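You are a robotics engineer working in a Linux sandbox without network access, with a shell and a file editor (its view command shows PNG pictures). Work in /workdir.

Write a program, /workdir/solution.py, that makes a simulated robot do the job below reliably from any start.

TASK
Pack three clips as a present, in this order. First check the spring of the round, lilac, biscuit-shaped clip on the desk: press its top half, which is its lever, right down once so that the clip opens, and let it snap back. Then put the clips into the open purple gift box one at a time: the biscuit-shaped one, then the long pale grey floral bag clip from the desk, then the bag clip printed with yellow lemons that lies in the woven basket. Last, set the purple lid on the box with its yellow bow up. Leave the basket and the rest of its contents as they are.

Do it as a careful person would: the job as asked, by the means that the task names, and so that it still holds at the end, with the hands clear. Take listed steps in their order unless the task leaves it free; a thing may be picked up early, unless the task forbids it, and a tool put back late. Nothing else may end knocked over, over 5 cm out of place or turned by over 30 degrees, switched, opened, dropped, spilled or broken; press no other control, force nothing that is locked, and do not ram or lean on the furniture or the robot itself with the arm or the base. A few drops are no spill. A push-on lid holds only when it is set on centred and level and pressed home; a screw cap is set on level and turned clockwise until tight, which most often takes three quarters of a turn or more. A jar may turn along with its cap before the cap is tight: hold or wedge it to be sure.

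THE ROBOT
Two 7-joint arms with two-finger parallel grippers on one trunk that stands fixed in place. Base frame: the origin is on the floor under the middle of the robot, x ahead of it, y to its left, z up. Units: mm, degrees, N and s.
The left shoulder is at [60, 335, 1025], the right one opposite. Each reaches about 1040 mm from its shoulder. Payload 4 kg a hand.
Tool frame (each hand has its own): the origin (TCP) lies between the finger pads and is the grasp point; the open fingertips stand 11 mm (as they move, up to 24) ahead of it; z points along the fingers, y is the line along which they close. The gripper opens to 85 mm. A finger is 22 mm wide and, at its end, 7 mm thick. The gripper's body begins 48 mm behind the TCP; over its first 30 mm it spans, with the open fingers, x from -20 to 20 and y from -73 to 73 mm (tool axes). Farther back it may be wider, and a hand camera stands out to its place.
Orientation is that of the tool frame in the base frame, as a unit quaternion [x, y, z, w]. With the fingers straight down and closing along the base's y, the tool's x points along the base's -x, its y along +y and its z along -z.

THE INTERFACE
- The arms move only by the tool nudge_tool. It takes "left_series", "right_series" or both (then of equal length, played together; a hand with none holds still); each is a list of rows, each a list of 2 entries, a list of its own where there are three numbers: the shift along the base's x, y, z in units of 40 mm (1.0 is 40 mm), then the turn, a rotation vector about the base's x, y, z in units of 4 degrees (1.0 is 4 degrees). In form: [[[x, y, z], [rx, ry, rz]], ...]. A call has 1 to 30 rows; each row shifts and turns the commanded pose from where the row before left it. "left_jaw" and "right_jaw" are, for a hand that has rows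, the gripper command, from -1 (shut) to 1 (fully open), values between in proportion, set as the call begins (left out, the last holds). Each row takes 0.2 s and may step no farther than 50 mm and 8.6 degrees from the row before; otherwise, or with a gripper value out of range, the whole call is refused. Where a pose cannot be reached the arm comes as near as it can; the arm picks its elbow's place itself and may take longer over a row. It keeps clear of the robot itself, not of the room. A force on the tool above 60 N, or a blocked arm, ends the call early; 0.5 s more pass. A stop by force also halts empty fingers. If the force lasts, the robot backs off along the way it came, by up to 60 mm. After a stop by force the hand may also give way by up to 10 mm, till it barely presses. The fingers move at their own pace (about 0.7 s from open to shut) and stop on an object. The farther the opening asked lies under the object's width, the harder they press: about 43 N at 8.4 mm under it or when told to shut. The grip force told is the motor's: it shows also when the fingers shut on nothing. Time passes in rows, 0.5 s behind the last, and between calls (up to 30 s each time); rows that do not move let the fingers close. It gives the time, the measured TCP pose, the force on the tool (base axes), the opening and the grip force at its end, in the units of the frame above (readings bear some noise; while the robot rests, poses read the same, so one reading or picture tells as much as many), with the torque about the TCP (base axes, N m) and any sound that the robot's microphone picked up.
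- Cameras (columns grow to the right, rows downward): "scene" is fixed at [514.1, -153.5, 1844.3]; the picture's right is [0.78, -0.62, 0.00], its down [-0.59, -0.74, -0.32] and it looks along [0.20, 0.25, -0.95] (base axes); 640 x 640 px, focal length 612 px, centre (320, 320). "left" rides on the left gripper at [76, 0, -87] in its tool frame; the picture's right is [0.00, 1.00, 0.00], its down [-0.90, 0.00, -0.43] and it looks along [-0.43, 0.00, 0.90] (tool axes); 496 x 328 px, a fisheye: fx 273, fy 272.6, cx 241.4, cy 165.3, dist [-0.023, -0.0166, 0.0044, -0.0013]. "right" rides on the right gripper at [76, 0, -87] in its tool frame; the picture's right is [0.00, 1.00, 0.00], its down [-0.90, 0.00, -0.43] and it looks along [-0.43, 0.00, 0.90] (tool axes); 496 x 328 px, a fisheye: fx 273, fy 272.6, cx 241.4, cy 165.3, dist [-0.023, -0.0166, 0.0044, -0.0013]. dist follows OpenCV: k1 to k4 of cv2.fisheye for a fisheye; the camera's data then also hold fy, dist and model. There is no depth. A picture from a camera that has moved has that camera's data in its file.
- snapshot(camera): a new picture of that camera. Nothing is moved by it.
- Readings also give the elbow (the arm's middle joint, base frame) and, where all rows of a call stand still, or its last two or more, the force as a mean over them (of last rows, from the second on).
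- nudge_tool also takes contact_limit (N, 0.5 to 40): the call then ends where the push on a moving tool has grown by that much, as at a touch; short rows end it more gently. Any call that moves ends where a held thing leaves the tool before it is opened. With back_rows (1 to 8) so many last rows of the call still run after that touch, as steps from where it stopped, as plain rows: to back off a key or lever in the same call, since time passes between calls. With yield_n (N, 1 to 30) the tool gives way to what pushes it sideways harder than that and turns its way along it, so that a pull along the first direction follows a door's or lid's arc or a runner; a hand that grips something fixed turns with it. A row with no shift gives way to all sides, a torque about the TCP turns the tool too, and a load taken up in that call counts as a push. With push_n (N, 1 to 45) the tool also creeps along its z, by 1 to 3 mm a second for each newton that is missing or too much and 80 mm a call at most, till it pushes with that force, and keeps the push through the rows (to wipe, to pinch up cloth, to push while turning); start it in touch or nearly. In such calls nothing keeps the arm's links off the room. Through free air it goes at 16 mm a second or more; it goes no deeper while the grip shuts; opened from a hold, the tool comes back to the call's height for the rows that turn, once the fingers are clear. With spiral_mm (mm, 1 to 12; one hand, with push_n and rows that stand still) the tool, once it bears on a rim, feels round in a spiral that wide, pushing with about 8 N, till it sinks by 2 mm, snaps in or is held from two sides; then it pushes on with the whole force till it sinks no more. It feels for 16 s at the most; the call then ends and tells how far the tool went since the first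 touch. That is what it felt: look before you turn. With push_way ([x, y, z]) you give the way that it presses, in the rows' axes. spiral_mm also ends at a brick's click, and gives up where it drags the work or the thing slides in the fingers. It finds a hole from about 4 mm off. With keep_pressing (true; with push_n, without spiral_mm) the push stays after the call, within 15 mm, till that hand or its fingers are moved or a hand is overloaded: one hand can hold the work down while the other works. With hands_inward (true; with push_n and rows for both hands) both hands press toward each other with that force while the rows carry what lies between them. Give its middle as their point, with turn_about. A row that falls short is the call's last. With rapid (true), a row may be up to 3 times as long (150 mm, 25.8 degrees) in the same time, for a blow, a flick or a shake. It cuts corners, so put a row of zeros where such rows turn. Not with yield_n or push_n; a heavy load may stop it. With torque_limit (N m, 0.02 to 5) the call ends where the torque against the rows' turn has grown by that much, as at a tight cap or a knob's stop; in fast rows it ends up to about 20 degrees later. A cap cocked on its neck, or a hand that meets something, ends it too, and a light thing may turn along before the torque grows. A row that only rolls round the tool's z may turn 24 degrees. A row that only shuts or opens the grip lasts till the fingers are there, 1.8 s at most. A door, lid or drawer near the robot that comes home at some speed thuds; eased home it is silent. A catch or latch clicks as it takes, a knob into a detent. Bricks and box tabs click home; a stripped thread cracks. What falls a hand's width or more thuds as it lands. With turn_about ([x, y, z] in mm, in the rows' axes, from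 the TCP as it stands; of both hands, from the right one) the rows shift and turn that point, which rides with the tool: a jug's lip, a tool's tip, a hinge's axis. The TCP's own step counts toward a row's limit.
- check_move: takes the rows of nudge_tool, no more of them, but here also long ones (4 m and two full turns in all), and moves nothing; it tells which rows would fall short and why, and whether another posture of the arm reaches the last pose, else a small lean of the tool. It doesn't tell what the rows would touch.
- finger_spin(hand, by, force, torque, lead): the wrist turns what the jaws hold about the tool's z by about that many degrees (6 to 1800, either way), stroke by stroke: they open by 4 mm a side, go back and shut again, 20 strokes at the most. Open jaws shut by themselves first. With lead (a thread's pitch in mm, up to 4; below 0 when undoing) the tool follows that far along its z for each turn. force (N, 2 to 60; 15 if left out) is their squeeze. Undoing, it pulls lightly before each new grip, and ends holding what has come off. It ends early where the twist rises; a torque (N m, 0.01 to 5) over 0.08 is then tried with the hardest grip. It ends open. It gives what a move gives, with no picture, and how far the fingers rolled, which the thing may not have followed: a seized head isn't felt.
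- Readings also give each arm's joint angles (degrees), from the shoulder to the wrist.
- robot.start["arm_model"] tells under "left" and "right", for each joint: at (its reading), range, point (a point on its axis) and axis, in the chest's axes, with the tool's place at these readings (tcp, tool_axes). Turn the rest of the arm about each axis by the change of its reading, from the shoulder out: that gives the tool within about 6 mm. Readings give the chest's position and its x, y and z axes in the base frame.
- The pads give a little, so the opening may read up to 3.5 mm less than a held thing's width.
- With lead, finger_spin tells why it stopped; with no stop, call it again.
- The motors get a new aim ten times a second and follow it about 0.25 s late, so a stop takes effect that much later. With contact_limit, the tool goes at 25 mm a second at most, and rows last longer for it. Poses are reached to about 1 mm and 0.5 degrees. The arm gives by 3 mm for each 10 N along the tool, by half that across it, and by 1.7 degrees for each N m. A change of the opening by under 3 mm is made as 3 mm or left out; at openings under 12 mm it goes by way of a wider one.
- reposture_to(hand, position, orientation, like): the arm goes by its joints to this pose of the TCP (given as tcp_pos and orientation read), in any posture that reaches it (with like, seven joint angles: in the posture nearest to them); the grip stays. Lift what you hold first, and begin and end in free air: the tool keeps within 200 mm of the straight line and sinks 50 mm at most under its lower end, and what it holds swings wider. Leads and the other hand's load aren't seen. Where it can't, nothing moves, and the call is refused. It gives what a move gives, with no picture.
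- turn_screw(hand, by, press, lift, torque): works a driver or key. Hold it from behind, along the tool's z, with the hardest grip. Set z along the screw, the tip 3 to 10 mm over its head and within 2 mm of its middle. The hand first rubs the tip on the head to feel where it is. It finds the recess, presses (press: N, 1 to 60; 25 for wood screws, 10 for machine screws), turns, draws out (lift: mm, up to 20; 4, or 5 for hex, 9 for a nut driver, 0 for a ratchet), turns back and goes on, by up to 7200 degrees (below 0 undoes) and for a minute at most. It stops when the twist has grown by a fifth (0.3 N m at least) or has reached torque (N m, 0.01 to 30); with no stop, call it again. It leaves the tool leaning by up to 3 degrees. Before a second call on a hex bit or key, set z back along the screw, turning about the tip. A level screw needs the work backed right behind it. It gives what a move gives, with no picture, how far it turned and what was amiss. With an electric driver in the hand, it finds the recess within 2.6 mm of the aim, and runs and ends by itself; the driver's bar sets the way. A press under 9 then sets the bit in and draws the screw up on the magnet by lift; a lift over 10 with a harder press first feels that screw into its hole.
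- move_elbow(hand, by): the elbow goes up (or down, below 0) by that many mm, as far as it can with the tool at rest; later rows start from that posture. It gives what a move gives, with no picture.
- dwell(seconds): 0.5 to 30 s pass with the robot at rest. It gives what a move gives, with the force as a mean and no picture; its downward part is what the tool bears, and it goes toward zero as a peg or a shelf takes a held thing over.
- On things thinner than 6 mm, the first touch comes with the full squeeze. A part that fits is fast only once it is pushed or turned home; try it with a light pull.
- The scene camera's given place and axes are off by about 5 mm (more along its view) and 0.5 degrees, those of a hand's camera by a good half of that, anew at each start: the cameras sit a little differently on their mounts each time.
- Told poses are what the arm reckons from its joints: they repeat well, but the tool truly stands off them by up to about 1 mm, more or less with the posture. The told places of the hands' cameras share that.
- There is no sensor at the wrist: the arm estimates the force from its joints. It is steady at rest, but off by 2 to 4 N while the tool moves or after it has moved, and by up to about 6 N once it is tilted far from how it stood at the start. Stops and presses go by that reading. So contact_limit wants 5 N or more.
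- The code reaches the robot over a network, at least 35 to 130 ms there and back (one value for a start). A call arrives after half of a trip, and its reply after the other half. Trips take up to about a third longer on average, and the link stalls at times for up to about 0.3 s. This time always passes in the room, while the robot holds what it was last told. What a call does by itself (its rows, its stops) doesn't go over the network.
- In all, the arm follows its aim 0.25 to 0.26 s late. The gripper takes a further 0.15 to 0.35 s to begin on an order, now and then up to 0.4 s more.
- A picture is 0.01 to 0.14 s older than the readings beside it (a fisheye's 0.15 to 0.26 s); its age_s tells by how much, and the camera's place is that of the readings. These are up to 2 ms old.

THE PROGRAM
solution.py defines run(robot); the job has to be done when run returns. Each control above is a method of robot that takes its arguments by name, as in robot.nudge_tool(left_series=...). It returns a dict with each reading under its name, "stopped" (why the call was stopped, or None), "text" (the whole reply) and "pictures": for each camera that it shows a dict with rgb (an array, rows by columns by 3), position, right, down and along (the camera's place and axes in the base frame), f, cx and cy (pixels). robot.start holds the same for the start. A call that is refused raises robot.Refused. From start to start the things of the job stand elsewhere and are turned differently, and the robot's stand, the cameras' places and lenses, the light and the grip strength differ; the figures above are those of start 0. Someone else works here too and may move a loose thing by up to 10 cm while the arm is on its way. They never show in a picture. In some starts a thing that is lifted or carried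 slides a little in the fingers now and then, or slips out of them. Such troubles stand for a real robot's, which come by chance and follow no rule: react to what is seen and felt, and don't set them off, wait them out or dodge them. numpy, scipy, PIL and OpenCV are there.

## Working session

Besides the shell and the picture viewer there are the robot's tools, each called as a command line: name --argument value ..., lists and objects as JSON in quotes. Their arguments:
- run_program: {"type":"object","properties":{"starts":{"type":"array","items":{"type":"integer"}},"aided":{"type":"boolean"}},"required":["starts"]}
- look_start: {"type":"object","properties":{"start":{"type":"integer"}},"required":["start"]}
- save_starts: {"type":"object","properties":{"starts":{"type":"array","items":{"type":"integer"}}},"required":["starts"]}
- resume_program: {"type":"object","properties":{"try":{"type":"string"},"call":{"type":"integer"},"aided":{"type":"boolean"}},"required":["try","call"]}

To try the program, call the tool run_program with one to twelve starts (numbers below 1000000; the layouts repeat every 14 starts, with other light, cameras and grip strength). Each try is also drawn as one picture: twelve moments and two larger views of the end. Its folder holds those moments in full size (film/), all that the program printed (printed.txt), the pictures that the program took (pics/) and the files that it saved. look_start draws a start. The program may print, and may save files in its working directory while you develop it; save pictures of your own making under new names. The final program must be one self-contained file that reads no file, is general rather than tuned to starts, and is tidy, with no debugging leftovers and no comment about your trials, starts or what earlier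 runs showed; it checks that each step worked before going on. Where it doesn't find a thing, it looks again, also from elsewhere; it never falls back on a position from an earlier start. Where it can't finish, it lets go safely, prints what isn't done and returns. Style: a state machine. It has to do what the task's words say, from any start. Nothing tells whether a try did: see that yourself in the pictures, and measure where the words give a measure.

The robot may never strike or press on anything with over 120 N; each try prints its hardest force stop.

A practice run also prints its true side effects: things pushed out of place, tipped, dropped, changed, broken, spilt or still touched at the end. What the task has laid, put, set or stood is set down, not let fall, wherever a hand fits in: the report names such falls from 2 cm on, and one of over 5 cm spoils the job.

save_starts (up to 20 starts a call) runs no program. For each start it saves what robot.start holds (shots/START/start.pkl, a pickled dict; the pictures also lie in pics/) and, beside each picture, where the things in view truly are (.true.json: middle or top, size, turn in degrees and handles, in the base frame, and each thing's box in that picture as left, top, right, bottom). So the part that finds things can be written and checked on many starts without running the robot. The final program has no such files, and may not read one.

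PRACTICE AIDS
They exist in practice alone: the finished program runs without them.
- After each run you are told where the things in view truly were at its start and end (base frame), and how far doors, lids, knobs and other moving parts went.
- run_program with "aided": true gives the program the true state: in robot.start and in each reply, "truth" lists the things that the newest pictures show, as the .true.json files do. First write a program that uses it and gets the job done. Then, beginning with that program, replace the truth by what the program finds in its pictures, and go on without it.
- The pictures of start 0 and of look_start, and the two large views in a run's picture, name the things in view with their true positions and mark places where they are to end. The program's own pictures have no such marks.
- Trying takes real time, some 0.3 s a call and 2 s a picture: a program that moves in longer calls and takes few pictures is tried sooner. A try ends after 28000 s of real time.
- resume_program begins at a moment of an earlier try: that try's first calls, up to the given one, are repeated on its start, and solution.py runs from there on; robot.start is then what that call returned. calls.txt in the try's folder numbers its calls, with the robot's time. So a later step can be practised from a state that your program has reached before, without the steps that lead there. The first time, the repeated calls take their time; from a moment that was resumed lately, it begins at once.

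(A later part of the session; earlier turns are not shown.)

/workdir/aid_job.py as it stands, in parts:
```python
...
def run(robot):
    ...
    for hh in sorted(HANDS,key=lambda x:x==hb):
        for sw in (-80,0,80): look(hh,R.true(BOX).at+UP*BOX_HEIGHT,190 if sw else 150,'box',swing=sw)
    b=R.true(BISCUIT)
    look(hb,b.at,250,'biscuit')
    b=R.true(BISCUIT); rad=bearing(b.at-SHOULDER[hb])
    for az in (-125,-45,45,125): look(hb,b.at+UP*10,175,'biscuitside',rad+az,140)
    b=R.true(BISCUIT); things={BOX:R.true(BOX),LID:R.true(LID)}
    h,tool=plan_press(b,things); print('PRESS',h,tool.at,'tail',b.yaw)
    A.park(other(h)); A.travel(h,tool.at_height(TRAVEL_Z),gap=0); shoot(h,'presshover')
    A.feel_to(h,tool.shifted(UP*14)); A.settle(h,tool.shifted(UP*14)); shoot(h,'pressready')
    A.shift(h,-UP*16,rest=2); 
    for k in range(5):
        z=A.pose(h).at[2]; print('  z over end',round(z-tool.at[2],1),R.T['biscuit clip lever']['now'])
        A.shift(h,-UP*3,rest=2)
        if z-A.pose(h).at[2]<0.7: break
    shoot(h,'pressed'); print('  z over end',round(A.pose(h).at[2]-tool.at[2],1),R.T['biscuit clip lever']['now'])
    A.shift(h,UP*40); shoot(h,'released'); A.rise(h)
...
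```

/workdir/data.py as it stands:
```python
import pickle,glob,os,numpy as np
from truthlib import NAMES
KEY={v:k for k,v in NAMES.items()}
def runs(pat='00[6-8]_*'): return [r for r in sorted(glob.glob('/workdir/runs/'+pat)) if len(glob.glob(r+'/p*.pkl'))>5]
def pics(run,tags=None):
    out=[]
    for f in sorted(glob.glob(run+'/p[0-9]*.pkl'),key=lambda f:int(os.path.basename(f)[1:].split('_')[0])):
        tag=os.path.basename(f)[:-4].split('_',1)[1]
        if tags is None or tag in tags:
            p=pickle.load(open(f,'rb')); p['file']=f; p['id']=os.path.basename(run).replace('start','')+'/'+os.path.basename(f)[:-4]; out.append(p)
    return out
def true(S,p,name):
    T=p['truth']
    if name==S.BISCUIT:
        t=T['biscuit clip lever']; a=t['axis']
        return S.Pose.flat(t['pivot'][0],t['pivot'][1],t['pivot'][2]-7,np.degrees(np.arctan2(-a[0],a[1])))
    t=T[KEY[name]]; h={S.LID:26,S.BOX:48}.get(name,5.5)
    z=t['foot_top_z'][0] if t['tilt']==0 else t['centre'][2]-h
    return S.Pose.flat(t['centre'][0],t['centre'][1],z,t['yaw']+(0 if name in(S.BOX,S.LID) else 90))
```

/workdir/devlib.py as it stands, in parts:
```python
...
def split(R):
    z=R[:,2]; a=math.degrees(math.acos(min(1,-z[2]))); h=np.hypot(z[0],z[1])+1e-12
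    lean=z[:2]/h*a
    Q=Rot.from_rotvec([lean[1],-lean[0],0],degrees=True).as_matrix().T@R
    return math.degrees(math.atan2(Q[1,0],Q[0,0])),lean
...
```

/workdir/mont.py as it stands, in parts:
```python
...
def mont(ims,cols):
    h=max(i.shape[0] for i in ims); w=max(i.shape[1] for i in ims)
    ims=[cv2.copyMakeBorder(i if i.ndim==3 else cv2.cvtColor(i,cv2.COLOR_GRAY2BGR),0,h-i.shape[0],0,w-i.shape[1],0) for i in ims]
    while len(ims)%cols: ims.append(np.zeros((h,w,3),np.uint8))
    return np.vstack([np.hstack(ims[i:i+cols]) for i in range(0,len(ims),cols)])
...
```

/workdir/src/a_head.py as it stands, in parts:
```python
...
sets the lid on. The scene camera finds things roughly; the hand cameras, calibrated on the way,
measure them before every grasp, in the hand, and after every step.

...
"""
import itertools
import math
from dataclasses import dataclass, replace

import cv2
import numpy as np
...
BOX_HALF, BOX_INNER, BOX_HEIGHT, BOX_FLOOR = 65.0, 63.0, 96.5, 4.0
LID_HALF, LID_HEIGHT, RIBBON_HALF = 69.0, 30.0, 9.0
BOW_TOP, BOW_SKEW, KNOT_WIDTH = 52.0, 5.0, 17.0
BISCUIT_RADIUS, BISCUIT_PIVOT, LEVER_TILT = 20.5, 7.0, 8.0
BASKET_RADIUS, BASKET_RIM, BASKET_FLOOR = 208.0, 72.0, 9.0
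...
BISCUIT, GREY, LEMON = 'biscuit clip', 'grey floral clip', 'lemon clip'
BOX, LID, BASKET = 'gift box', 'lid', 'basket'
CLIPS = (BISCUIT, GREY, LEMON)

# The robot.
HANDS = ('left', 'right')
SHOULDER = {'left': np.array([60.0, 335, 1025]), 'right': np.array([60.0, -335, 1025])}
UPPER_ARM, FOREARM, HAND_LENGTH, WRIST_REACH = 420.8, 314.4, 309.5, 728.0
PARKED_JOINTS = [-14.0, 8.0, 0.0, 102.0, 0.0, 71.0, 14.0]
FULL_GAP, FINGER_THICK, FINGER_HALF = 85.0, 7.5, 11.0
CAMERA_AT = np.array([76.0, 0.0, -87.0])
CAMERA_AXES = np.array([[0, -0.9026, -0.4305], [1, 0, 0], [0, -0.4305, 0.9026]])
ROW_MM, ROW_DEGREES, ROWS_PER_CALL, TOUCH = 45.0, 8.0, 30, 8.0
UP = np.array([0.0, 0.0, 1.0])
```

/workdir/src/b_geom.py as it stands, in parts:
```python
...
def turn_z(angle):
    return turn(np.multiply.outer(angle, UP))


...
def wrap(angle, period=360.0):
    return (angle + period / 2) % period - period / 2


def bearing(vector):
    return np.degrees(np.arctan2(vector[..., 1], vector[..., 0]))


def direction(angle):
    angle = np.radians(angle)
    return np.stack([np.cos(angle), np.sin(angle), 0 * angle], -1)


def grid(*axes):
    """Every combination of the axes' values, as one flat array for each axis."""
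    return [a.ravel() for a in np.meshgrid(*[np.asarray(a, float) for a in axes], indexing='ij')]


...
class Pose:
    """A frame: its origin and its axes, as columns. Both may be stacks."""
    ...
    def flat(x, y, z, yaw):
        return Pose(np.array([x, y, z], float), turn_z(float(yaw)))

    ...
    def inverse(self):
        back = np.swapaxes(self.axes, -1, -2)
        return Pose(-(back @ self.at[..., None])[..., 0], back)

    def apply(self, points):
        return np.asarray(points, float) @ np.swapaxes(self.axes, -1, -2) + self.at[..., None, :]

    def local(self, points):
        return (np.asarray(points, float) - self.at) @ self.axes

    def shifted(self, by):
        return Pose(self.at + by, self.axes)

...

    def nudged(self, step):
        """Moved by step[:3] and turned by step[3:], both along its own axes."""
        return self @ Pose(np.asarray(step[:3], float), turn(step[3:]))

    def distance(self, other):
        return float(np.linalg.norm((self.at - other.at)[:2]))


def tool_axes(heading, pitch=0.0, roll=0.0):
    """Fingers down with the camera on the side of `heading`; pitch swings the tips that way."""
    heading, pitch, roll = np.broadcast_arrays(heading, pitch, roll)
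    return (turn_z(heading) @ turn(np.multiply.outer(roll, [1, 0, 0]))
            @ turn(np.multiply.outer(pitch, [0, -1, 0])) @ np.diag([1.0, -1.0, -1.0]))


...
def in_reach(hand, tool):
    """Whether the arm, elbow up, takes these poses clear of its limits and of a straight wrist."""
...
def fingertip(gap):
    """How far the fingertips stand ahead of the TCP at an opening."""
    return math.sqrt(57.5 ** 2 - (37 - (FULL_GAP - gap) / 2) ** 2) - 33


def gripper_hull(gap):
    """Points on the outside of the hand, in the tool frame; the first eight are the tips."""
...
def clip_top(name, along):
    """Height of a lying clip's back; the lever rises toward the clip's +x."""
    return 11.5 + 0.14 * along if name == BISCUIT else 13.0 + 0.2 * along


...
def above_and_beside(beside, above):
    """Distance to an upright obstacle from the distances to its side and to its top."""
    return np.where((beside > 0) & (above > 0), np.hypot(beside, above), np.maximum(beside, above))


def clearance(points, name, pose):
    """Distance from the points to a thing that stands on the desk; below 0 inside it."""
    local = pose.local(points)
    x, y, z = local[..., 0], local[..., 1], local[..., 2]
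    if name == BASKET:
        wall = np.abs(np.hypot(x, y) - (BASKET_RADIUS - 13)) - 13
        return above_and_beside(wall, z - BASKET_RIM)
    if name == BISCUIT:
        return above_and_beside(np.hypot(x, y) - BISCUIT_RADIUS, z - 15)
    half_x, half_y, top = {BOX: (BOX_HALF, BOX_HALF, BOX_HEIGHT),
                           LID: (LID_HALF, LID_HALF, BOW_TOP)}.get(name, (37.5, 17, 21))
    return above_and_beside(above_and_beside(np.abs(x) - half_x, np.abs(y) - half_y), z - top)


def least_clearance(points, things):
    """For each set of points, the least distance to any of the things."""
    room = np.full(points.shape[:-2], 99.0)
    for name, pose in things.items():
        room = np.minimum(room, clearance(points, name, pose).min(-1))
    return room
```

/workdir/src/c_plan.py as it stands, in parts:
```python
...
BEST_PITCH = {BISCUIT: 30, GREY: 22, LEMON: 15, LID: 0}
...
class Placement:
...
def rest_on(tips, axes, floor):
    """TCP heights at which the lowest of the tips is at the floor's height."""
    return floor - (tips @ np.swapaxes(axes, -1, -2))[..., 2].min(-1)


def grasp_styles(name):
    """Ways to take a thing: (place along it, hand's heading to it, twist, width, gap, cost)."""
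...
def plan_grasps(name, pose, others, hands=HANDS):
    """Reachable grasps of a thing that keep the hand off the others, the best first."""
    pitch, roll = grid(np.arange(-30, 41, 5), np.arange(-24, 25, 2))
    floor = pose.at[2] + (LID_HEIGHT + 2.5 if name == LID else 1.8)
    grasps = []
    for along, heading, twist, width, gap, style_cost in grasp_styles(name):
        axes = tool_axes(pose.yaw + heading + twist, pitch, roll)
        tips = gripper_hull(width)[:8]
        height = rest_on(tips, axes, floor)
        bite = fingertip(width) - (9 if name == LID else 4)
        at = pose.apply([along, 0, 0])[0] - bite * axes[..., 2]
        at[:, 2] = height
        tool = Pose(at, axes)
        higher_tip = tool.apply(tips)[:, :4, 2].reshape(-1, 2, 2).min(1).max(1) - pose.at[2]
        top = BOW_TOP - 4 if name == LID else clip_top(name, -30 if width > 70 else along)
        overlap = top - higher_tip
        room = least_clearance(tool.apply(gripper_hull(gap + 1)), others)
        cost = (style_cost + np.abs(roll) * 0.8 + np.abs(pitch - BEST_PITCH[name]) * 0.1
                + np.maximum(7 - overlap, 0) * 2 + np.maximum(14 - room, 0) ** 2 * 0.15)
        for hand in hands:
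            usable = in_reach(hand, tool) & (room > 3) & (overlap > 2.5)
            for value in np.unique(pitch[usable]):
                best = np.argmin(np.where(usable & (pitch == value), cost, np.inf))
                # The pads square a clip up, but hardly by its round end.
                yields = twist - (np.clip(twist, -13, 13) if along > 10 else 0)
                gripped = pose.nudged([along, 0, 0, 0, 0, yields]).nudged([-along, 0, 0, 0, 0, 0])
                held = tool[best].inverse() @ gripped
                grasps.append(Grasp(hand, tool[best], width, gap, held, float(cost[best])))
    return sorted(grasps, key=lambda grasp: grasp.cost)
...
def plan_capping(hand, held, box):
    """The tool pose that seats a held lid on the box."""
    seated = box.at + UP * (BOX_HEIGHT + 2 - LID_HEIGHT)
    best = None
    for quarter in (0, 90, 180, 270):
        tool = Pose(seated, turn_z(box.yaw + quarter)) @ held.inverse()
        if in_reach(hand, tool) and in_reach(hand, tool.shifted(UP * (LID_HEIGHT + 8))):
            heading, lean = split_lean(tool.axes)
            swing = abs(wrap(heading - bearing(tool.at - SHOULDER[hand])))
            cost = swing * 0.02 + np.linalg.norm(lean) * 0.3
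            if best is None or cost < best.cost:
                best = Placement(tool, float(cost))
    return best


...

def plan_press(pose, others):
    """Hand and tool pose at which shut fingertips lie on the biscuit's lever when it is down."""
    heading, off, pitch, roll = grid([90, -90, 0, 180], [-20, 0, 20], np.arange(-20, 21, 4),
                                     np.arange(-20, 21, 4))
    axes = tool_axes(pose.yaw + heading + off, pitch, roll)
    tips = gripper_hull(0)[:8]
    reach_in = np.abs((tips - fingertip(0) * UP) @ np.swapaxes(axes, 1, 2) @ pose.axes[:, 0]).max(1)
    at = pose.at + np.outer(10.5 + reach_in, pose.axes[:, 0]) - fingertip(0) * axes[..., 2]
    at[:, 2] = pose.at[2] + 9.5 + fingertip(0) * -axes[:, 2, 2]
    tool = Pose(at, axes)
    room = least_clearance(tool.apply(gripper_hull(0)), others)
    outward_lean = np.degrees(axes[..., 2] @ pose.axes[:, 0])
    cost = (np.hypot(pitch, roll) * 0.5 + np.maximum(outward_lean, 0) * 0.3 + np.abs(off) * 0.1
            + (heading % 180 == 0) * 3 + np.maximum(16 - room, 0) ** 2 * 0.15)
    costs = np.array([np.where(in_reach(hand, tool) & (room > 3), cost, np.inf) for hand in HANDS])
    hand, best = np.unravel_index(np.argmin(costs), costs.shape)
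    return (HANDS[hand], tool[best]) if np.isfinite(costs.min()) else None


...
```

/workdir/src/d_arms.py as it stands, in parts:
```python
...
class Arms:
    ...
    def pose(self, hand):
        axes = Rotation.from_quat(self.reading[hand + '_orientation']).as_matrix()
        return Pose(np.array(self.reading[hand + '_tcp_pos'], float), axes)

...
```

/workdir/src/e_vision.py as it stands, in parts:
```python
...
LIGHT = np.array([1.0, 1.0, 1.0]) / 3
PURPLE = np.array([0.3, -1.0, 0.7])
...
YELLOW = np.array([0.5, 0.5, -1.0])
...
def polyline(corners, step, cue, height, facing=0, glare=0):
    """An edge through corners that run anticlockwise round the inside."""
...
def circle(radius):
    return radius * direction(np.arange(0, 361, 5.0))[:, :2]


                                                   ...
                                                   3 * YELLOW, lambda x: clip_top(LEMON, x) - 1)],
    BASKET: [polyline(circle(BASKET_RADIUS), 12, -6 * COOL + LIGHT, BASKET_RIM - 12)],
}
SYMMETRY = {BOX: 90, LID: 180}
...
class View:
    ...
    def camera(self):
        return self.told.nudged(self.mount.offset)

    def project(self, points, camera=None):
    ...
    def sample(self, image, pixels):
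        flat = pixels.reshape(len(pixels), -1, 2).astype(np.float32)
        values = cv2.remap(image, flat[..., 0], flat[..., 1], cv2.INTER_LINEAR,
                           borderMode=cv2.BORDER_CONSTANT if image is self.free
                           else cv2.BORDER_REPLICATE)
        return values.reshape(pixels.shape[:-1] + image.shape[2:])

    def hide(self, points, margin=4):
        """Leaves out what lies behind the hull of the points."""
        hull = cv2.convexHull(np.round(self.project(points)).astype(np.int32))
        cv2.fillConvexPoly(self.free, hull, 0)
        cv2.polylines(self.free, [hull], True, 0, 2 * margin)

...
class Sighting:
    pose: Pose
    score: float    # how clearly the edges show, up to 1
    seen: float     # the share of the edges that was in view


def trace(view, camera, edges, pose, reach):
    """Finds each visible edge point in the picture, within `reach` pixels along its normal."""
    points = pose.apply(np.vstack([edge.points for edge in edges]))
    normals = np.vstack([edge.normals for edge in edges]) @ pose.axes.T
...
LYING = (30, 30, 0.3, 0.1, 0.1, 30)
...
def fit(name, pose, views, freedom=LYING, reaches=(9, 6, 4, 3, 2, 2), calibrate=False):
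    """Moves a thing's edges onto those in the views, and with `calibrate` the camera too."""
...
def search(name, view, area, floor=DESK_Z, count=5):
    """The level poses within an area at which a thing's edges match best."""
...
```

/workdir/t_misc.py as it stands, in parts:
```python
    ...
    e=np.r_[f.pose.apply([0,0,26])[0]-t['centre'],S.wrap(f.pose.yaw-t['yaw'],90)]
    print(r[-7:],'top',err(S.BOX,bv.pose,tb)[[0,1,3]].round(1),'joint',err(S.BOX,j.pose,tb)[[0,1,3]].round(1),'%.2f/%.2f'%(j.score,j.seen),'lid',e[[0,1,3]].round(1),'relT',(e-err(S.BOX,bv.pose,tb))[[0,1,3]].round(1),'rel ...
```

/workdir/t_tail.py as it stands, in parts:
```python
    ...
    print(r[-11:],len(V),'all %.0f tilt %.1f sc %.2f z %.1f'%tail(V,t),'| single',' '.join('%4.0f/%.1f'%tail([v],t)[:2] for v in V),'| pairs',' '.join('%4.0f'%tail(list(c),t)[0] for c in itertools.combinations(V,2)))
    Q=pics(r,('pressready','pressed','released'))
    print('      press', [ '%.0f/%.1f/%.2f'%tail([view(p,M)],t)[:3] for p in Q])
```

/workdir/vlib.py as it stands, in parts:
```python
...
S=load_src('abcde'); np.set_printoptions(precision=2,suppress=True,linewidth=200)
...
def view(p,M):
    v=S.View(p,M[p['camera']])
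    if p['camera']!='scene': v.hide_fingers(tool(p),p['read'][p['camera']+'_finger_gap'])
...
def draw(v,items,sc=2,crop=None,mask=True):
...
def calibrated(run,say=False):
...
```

```bash
cd /workdir; cp -r src tmp/src_aided; python - <<'E'
import re
p='src/a_head.py'; s=open(p).read()
s=s.replace("import itertools\nimport math\nfrom dataclasses import dataclass, replace\n","import math\nfrom dataclasses import dataclass, replace\nfrom enum import Enum, auto\n")
s=s.replace("""measure them before every grasp, in the hand, and after every step.""","""measure them before every grasp and after every step. After a setback, such as a thing that
has been moved or has slipped, the thing is looked for again and the step is repeated.""")
s=s.replace("BOX, LID, BASKET = 'gift box', 'lid', 'basket'","BOX, LID, BASKET, LEVER = 'gift box', 'lid', 'basket', 'lever'")
s=s.replace("BISCUIT_RADIUS, BISCUIT_PIVOT, LEVER_TILT = 20.5, 7.0, 8.0","BISCUIT_RADIUS, LEVER_RESTING, LEVER_DOWN = 20.5, 10.5, 9.5")
s=s.replace("CAMERA_AT = np.array([76.0, 0.0, -87.0])","CAMERA_AT = np.array([76.4, 0.0, -86.7])")
s=s.replace("LID_HALF, LID_HEIGHT, RIBBON_HALF = 69.0, 30.0, 9.0","LID_HALF, LID_HEIGHT, LID_SEAT, RIBBON_HALF = 69.0, 30.0, 68.5, 9.0")
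open(p,'w').write(s)

p='src/b_geom.py'; s=open(p).read()
s=s.replace("""    def nudged(self, step):""","""    def level(self):
        return Pose.flat(*self.at, self.yaw)

    def nudged(self, step):""")
s=s.replace("wall = np.abs(np.hypot(x, y) - (BASKET_RADIUS - 13)) - 13","wall = np.abs(np.hypot(x, y) - (BASKET_RADIUS - 15)) - 15")
old=s[s.index("    half_x, half_y, top = {BOX"):s.index("def least_clearance")]
s=s.replace(old,"""    half_x, half_y, top = SIZE[name]
    return above_and_beside(above_and_beside(np.abs(x) - half_x, np.abs(y) - half_y), z - top)


""")
s+='''

def block(name):
    """Points on the edges of the block that holds a thing, in its own frame."""
    half_x, half_y, top = SIZE[name]
    along, side, z = grid(np.linspace(-1, 1, 9), [-1, 1], [0, top])
    return np.vstack([np.c_[along * half_x, side * half_y, z], np.c_[side * half_x, along * half_y, z]])


def sight_cost(eyes, target, things):
    """A cost that grows as the things come between each eye and a target."""
    line = np.moveaxis(np.linspace(target + 10 * UP, eyes, 12), 0, -2)
    return np.maximum(16 - least_clearance(line, things), 0)
'''
open(p,'w').write(s)

p='src/a_head.py'; s=open(p).read()
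s=s.replace("CLIPS = (BISCUIT, GREY, LEMON)\n","""CLIPS = (BISCUIT, GREY, LEMON)
# Half length, half width and height; a lid's height is that of its flat top.
SIZE = {BISCUIT: (BISCUIT_RADIUS, BISCUIT_RADIUS, 15.0), GREY: (37.5, 17.0, 21.0),
        LEMON: (37.5, 17.0, 21.0), BOX: (BOX_HALF, BOX_HALF, BOX_HEIGHT),
        LID: (LID_HALF, LID_HALF, LID_HEIGHT)}
""")
open(p,'w').write(s)
E
grep -n "SIZE\|BOW_TOP" src/*.py
```

```text
src/a_head.py:24:BOW_TOP, BOW_SKEW, KNOT_WIDTH = 52.0, 5.0, 17.0
src/a_head.py:35:SIZE = {BISCUIT: (BISCUIT_RADIUS, BISCUIT_RADIUS, 15.0), GREY: (37.5, 17.0, 21.0),
src/b_geom.py:199:    half_x, half_y, top = SIZE[name]
src/b_geom.py:214:    half_x, half_y, top = SIZE[name]
src/c_plan.py:58:        top = BOW_TOP - 4 if name == LID else clip_top(name, -30 if width > 70 else along)
```

```bash
cd /workdir; python - <<'E'
p='src/b_geom.py'; s=open(p).read()
s=s.replace("""    half_x, half_y, top = SIZE[name]
    return above_and_beside(above_and_beside(np.abs(x) - half_x, np.abs(y) - half_y), z - top)
""","""    half_x, half_y, top = SIZE[name]
    beside = above_and_beside(np.abs(x) - half_x, np.abs(y) - half_y)
    return above_and_beside(beside, z - (BOW_TOP if name == LID else top))
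""")
open(p,'w').write(s)

p='src/c_plan.py'; s=open(p).read()
old=s[s.index("    floor = pose.at[2] + (LID_HEIGHT + 2.5"):s.index("        for hand in hands:\n            usable")]
s=s.replace(old,'''    grasps = []
    for along, heading, twist, width, gap, style_cost in grasp_styles(name):
        axes = tool_axes(heading + twist, pitch, roll)
        tips = gripper_hull(width)[:8]
        at = [along, 0, 0] - (fingertip(width) - (9 if name == LID else 4)) * axes[..., 2]
        at[:, 2] = rest_on(tips, axes, LID_HEIGHT + 2.5 if name == LID else 1.8)
        higher_tip = Pose(at, axes).apply(tips)[:, :4, 2].reshape(-1, 2, 2).min(1).max(1)
        top = BOW_TOP - 4 if name == LID else clip_top(name, -30 if width > 70 else along)
        overlap = top - higher_tip
        tool = pose @ Pose(at, axes)
        room = least_clearance(tool.apply(gripper_hull(gap + 1)), others)
        eyes = tool.apply(CAMERA_AT)[:, 0] + NEAR * UP
        cost = (style_cost + np.abs(roll) * 0.8 + np.abs(pitch - BEST_PITCH[name]) * 0.1
                + np.maximum(7 - overlap, 0) * 2 + np.maximum(14 - room, 0) ** 2 * 0.15
                + sight_cost(eyes, pose.at, others) * 0.2)
''')
s=s.replace("seated = box.at + UP * (BOX_HEIGHT + 2 - LID_HEIGHT)","seated = box.at + UP * LID_SEAT")
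s=s.replace("at[:, 2] = pose.at[2] + 9.5 + fingertip(0)","at[:, 2] = pose.at[2] + LEVER_DOWN + fingertip(0)")
s=s.replace("""            + (heading % 180 == 0) * 3 + np.maximum(16 - room, 0) ** 2 * 0.15)
""","""            + (heading % 180 == 0) * 3 + np.maximum(16 - room, 0) ** 2 * 0.15
            + sight_cost(tool.apply(CAMERA_AT)[:, 0], pose.at, others) * 0.4)
""")
s=s.replace('''def plan_press(pose, others):''','''def plan_setting_down(name, hand, held, spots, others):
    """The tool pose that lays a held thing on a free spot, as near to both arms as may be."""
    best = None
    for spot in spots:
        yaws = np.arange(0, 360, 15.0)
        lying = Pose(np.tile(spot.at, (len(yaws), 1)), turn_z(spot.yaw + yaws))
        tool = lying @ held.inverse()
        room = np.minimum(least_clearance(tool.apply(gripper_hull(60)), others),
                          least_clearance(lying.apply(block(name)), others))
        cost = (max(np.linalg.norm(spot.at - shoulder) for shoulder in SHOULDER.values()) * 0.1
                + np.abs(wrap(yaws)) * 0.02 + np.maximum(40 - room, 0))
        cost[~in_reach(hand, tool) | (room < 10)] = np.inf
        choice = np.argmin(cost)
        if cost[choice] < (best.cost if best else np.inf):
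            best = Placement(tool[choice], float(cost[choice]))
    return best


def plan_press(pose, others):''')
open(p,'w').write(s)

p='src/a_head.py'; s=open(p).read()
s=s.replace("ROW_MM, ROW_DEGREES, ROWS_PER_CALL, TOUCH = 45.0, 8.0, 30, 8.0\n","ROW_MM, ROW_DEGREES, ROWS_PER_CALL, TOUCH = 45.0, 8.0, 30, 8.0\nNEAR = 30.0     # height over a grasp from which the last picture is taken\n")
open(p,'w').write(s)

p='src/e_vision.py'; s=open(p).read()
s=s.replace("""    BASKET: [polyline(circle(BASKET_RADIUS)""","""    LEVER: [polyline(circle(21.0), 2, 2.5 * LIGHT + 2 * PURPLE, 0.0)],
    BASKET: [polyline(circle(BASKET_RADIUS)""")
s=s.replace("""    seen: float     # the share of the edges that was in view
""","""    seen: float     # the share of the edges that was in view

    @property
    def clarity(self):
        return self.score * min(1.0, self.seen / 0.4)
""")
s+='''

# The clarity from which a sighting is taken for the thing itself.
SURE = {BOX: 0.48, LID: 0.5, BISCUIT: 0.52, GREY: 0.58, LEMON: 0.46}
FALLEN = (30, 30, 12, 12, 12, 30)


def find(name, view, guess, span, freedom=LYING):
    """The clearest sighting of a thing at its guessed pose, or else within `span` of it."""
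    area = [(middle - span, middle + span) for middle in guess.at[:2]]
    starts = [found.pose for found in search(name, view, area, guess.at[2], 3)]
    if name == BISCUIT:
        starts = [Pose(start.at, guess.axes) for start in starts]
        freedom = freedom[:3] + (0.1, 0.1, 0.1)
    if name == LID:
        starts += [start.nudged([0, 0, 0, 0, 0, 90]) for start in starts]
    stayed, *moved = [fit(name, start, [view], freedom, (5, 4, 3, 2, 2)) for start in [guess] + starts]
    moved = [sighting for sighting in moved if sighting.clarity > stayed.clarity + 0.08
             and (name != BISCUIT or has_plain_face(view, sighting.pose))]
    best = max(moved, key=lambda sighting: sighting.clarity, default=stayed)
    turned = wrap(best.pose.yaw - guess.yaw, SYMMETRY.get(name, 360))
    best.pose = best.pose.nudged([0, 0, 0, 0, 0, guess.yaw + turned - best.pose.yaw])
    return best


def lever_of(views, biscuit):
    """The biscuit clip's top half as a free disc, and the bearing in which it rises."""
    start = Pose(biscuit.at + UP * LEVER_RESTING, np.eye(3))
    disc = fit(LEVER, start, views, (5, 5, 1.5, 12, 12, 0.01), (6, 4, 3, 2, 2, 2))
    return disc, float(bearing(-disc.pose.axes[:, 2]))


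def patch(view, pose, half, height):
    """Points a millimetre apart on a square over a pose, their log colours and if they show."""
    span = np.arange(-half, half + 1.0)
    points = pose.apply(np.stack(np.broadcast_arrays(span, span[:, None], height), -1))
    pixels = view.project(points)
    return points, np.log(view.sample(view.rgb, pixels)), view.sample(view.free, pixels) > 0


def blur(image, sigma):
    return cv2.GaussianBlur(image.astype(np.float32), (0, 0), sigma)


def has_plain_face(view, pose):
    """Tells the biscuit clip from rings and from printed round things."""
    _, colours, shown = patch(view, pose, 12, LEVER_RESTING)
    face = colours[shown]
    return len(face) > 100 and np.std(face @ LIGHT) < 0.2 and -0.01 < np.median(face @ PURPLE) < 0.14


def shows_in_box(name, view, box):
    """Looks for a clip's own marks on the box's floor: lilac, fine print or yellow spots."""
    points, colours, shown = patch(view, box, 58, 14.0)
    eye = view.camera.at
    at_rim = eye + (points - eye) * (eye[2] - box.at[2] - BOX_HEIGHT) / (eye[2] - points[..., 2:])
    shown &= np.abs(box.local(at_rim)[..., :2]).max(-1) < BOX_INNER - 4
    if shown.mean() < 0.3:
        return False
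    purple, yellow, light = blur(colours @ PURPLE, 1.5), colours @ YELLOW, colours @ LIGHT
    lilac = purple - np.median(purple[shown]) > 0.07
    if name == BISCUIT:
        return np.sum(lilac & shown) > 400
    if name == LEMON:
        return np.sum((blur(yellow, 1) - blur(yellow, 4) > 0.2) & shown) > 40
    dy, dx = np.gradient(blur(light, 1) - blur(light, 2.5))
    xx, yy, xy = blur(dx * dx, 3), blur(dy * dy, 3), blur(dx * dy, 3)
    speckle = np.sqrt(np.maximum((xx + yy) / 2 - np.hypot((xx - yy) / 2, xy), 0))
    return np.percentile(speckle[shown & (blur(lilac, 4) < 0.05)], 96) > 0.015
'''
open(p,'w').write(s)
E
cat > t_find.py <<'E'
from vlib import *
import sys
rng=np.random.default_rng(0)
R={}
for r in runs():
    M=calibrated(r); P=pics(r); n=0
    for p in P:
        if p['tag']=='box': n+=1
        if p['tag'].endswith('packed') or (p['tag']=='box' and n==2):
            v=view(p,M); b=S.fit(S.BOX,true(S,p,S.BOX),[v]).pose
            R.setdefault('in '+p['tag'],[]).append(''.join('BGL'[k] if S.shows_in_box(c,v,b) else '-' for k,c in enumerate(S.CLIPS)))
        for name in S.CLIPS+(S.LID,):
            tag=name.split()[0]
            if p['tag'] in(tag,tag+'hover',tag+'near') or (name==S.BISCUIT and p['tag'] in('presshover','pressready')):
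                v=view(p,M); t=true(S,p,name)
                if 'biscuit' in tag and p['tag']!=tag: v.hide(true(S,p,S.BOX).apply(S.block(S.BOX))) if S.sight_cost(v.camera.at,t.at,{S.BOX:true(S,p,S.BOX)})>0 else 0
                s=S.find(name,v,t.nudged([2,-1,0,0,0,2]),130)
                R.setdefault(p['tag']+' stay',[]).append('%.2f%s'%(s.clarity,'' if s.pose.distance(t)<3 else '!%.0f'%s.pose.distance(t)))
                g=t.shifted(80*S.direction(rng.uniform(0,360))); s=S.find(name,v,g,130)
                R.setdefault(p['tag']+' moved',[]).append('%.2f%s'%(s.clarity,'' if s.pose.distance(t)<3 else '!'))
                v.hide(t.apply(S.block(name)*[1.1,1.1,1]),0)
                s=S.find(name,v,t.shifted((60 if name!=S.LID else 150)*S.direction(rng.uniform(0,360))),130)
                R.setdefault(p['tag']+' absent',[]).append('%.2f'%s.clarity)
for k in sorted(R): print(k.ljust(20),' '.join(sorted(R[k])))
E
time python t_find.py
```

```text
biscuit absent       0.04 0.04 0.05 0.05 0.05 0.05 0.05 0.05 0.05 0.06 0.06 0.06 0.06 0.06 0.06 0.06 0.07 0.07 0.07 0.07 0.07 0.07 0.08 0.08 0.08 0.09 0.10 0.10 0.11 0.11 0.14 0.16 0.17 0.19 0.28
biscuit moved        0.71 0.73 0.89 0.91 0.91 0.92 0.92 0.92 0.92 0.93 0.93 0.93 0.93 0.93 0.93 0.93 0.94 0.94 0.94 0.94 0.94 0.94 0.94 0.95 0.95 0.95 0.95 0.95 0.95 0.95 0.95 0.95 0.95! 0.96 0.97
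biscuit stay         0.71 0.73 0.89 0.91 0.91 0.91 0.92 0.92 0.92 0.93 0.93 0.93 0.93 0.93 0.93 0.93 0.94 0.94 0.94 0.94 0.94 0.94 0.94 0.94 0.95 0.95 0.95 0.95 0.95 0.95 0.95 0.95 0.95!3 0.96 0.97
biscuithover absent  0.03 0.05 0.06 0.06 0.07 0.07 0.08 0.08 0.08 0.09 0.10 0.10 0.10 0.11 0.12 0.13 0.13
biscuithover moved   0.89 0.91 0.92 0.93 0.94 0.94 0.94 0.94 0.94 0.94 0.94 0.94 0.94 0.95 0.95 0.95 0.96
biscuithover stay    0.89 0.91 0.92 0.93 0.93 0.94 0.94 0.94 0.94 0.94 0.94 0.94 0.95 0.95 0.95 0.95 0.96
biscuitnear absent   0.03 0.03 0.04 0.05 0.05 0.06 0.06 0.06 0.07 0.08 0.08 0.08 0.09 0.09 0.13 0.18 0.28
biscuitnear moved    0.27! 0.81 0.82 0.87 0.87 0.88 0.89 0.89 0.90 0.92 0.92 0.93 0.93 0.93 0.93 0.93 0.95
biscuitnear stay     0.28!84 0.80 0.81 0.87 0.87 0.88 0.89 0.89 0.90 0.92 0.92 0.92 0.93 0.93 0.93 0.93 0.95
grey absent          0.11 0.26 0.29 0.31 0.31 0.32 0.34 0.36 0.36 0.37 0.43 0.47 0.51 0.59 0.64
grey moved           0.76 0.78 0.81 0.82 0.82 0.83 0.83 0.84 0.85 0.85 0.85 0.86 0.87 0.88 0.89
grey stay            0.76 0.78 0.81 0.82 0.82 0.83 0.83 0.84 0.85 0.85 0.85 0.86 0.87 0.89 0.89
greyhover absent     0.10 0.13 0.19 0.21 0.31 0.36 0.37 0.39 0.41 0.42 0.44 0.46 0.48 0.50 0.57
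greyhover moved      0.75 0.79 0.82 0.83 0.84 0.85 0.86 0.87 0.88 0.88 0.89 0.89 0.89 0.90 0.90
greyhover stay       0.75 0.79 0.82 0.83 0.84 0.85 0.86 0.87 0.88 0.88 0.89 0.89 0.89 0.90 0.90
greynear absent      0.16 0.19 0.24 0.25 0.28 0.28 0.30 0.32 0.34 0.37 0.38 0.44 0.48 0.62 0.64
greynear moved       0.49 0.56 0.62 0.62! 0.64 0.65 0.66 0.67 0.69 0.69 0.71 0.71 0.72 0.72 0.80
greynear stay        0.56 0.59 0.62!123 0.63 0.64 0.65 0.66 0.67 0.69 0.69 0.71 0.71 0.72 0.72 0.79
in biscuitpacked     B-- B-- B-- B-- B-- B-- B-- B-- B-- B-- B-- B-- B-- B--
in box               --- --- --- --- --- --- --- --- --- --- --- --- --- --- --- ---
in greypacked        BG- BG- BG- BG- BG- BG- BG- BG- BG- BG- BG- BG- BG- BG-
in lemonpacked       -GL -GL -GL -GL BGL BGL BGL BGL BGL BGL BGL BGL BGL BGL
lemon absent         0.18 0.25 0.26 0.26 0.26 0.26 0.27 0.28 0.28 0.29 0.30 0.33 0.33 0.34
lemon moved          0.64 0.65 0.65 0.65 0.65 0.65! 0.66 0.67 0.67 0.68 0.69 0.69 0.70 0.70
lemon stay           0.64 0.65 0.65 0.65 0.65!3 0.66 0.66 0.67 0.67 0.68 0.69 0.70 0.70 0.70
lemonhover absent    0.20 0.21 0.25 0.26 0.26 0.26 0.26 0.27 0.27 0.28 0.28 0.28 0.29 0.30
lemonhover moved     0.63 0.63 0.63 0.63! 0.65 0.66 0.66 0.66 0.66 0.67 0.67 0.68 0.70 0.71
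lemonhover stay      0.62 0.63 0.63 0.63!4 0.65 0.65 0.66 0.66 0.66 0.67 0.67 0.67 0.70 0.71
lemonnear absent     0.14 0.16 0.19 0.21 0.21 0.21 0.22 0.24 0.24 0.24 0.26 0.26 0.26 0.27
lemonnear moved      0.60 0.61 0.63 0.64 0.64 0.65 0.65 0.65 0.65 0.66 0.67 0.68 0.68 0.69
lemonnear stay       0.58 0.60 0.60 0.63 0.64 0.64 0.64 0.65 0.66 0.66 0.67 0.68 0.69 0.69
lid absent           0.00 0.01 0.01 0.03 0.03 0.03 0.03 0.03 0.05 0.08 0.13 0.18 0.26 0.32 0.38
lid moved            0.62 0.63 0.64 0.68 0.69 0.69! 0.71 0.72 0.72 0.74 0.76 0.76 0.77 0.77 0.80
lid stay             0.62 0.63 0.66 0.68 0.68!3 0.69 0.71 0.72 0.72 0.74 0.76 0.76 0.77 0.77 0.80
lidhover absent      0.02 0.02 0.02 0.02 0.02 0.03 0.03 0.04 0.04 0.05 0.05 0.05 0.05 0.20 0.34
lidhover moved       0.39 0.39 0.44 0.47 0.50 0.51 0.53 0.58 0.64 0.72 0.74 0.75 0.78 0.82 0.82
lidhover stay        0.39 0.39 0.44 0.47 0.49 0.50 0.54 0.58 0.61 0.72 0.74 0.75 0.78 0.82 0.82
lidnear absent       0.00 0.01 0.01 0.01 0.02 0.03 0.03 0.03 0.03 0.03 0.04 0.05 0.05 0.06 0.24
lidnear moved        0.48 0.49 0.49 0.54 0.57 0.58 0.60 0.63 0.68 0.75 0.77 0.79 0.79 0.83 0.83
lidnear stay         0.48 0.49 0.49 0.56 0.58 0.58 0.60 0.63 0.68 0.75 0.77 0.79 0.79 0.82 0.83
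presshover absent    0.04 0.04 0.05 0.05 0.06 0.06 0.07 0.07 0.07 0.07 0.10 0.11 0.11 0.12 0.12 0.15
presshover moved     0.90 0.90 0.91 0.91 0.91 0.92 0.92 0.92 0.92 0.92 0.92 0.93 0.93 0.93 0.93! 0.95
presshover stay      0.89 0.90 0.91 0.91 0.91 0.92 0.92 0.92 0.92 0.92 0.92 0.92 0.92 0.92 0.92!3 0.95
pressready absent    0.00 0.00 0.00 0.00 0.04 0.05 0.05 0.06 0.06 0.06 0.07 0.07 0.08 0.11 0.12 0.13
pressready moved     0.00! 0.06! 0.09! 0.09! 0.14! 0.60 0.60 0.64! 0.65! 0.66! 0.68 0.71 0.71 0.72 0.74 0.87
pressready stay      0.00 0.00 0.65 0.69 0.69 0.70 0.70!3 0.71 0.71 0.71 0.75 0.76 0.78 0.79 0.80 0.87
real	2m41.968s
user	2m41.733s
sys	0m0.235s
```

```bash
cd /workdir; cat > t_fp.py <<'E'
from vlib import *
ims=[]
for r in runs():
    M=calibrated(r)
    for p in pics(r,('grey','greynear')):
        v=view(p,M); t=true(S,p,S.GREY)
        C=[S.fit(S.GREY,c.pose,[v],S.LYING,(5,4,3,2,2)) for c in S.search(S.GREY,v,[(m-160,m+160) for m in t.at[:2]],760,4)]
        for c in C:
            if c.clarity>0.42 and c.pose.distance(t)>30:
                i=draw(v,[(S.GREY,c.pose,(0,255,0))],2,(c.pose.at,60)); cv2.putText(i,'%.2f/%.2f'%(c.score,c.seen),(2,30),0,.5,(0,255,255)); ims.append(i)
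cv2.imwrite('tmp/fp.png',mont(ims[:24],6))
E
python t_fp.py
```

```text
(no output)
```

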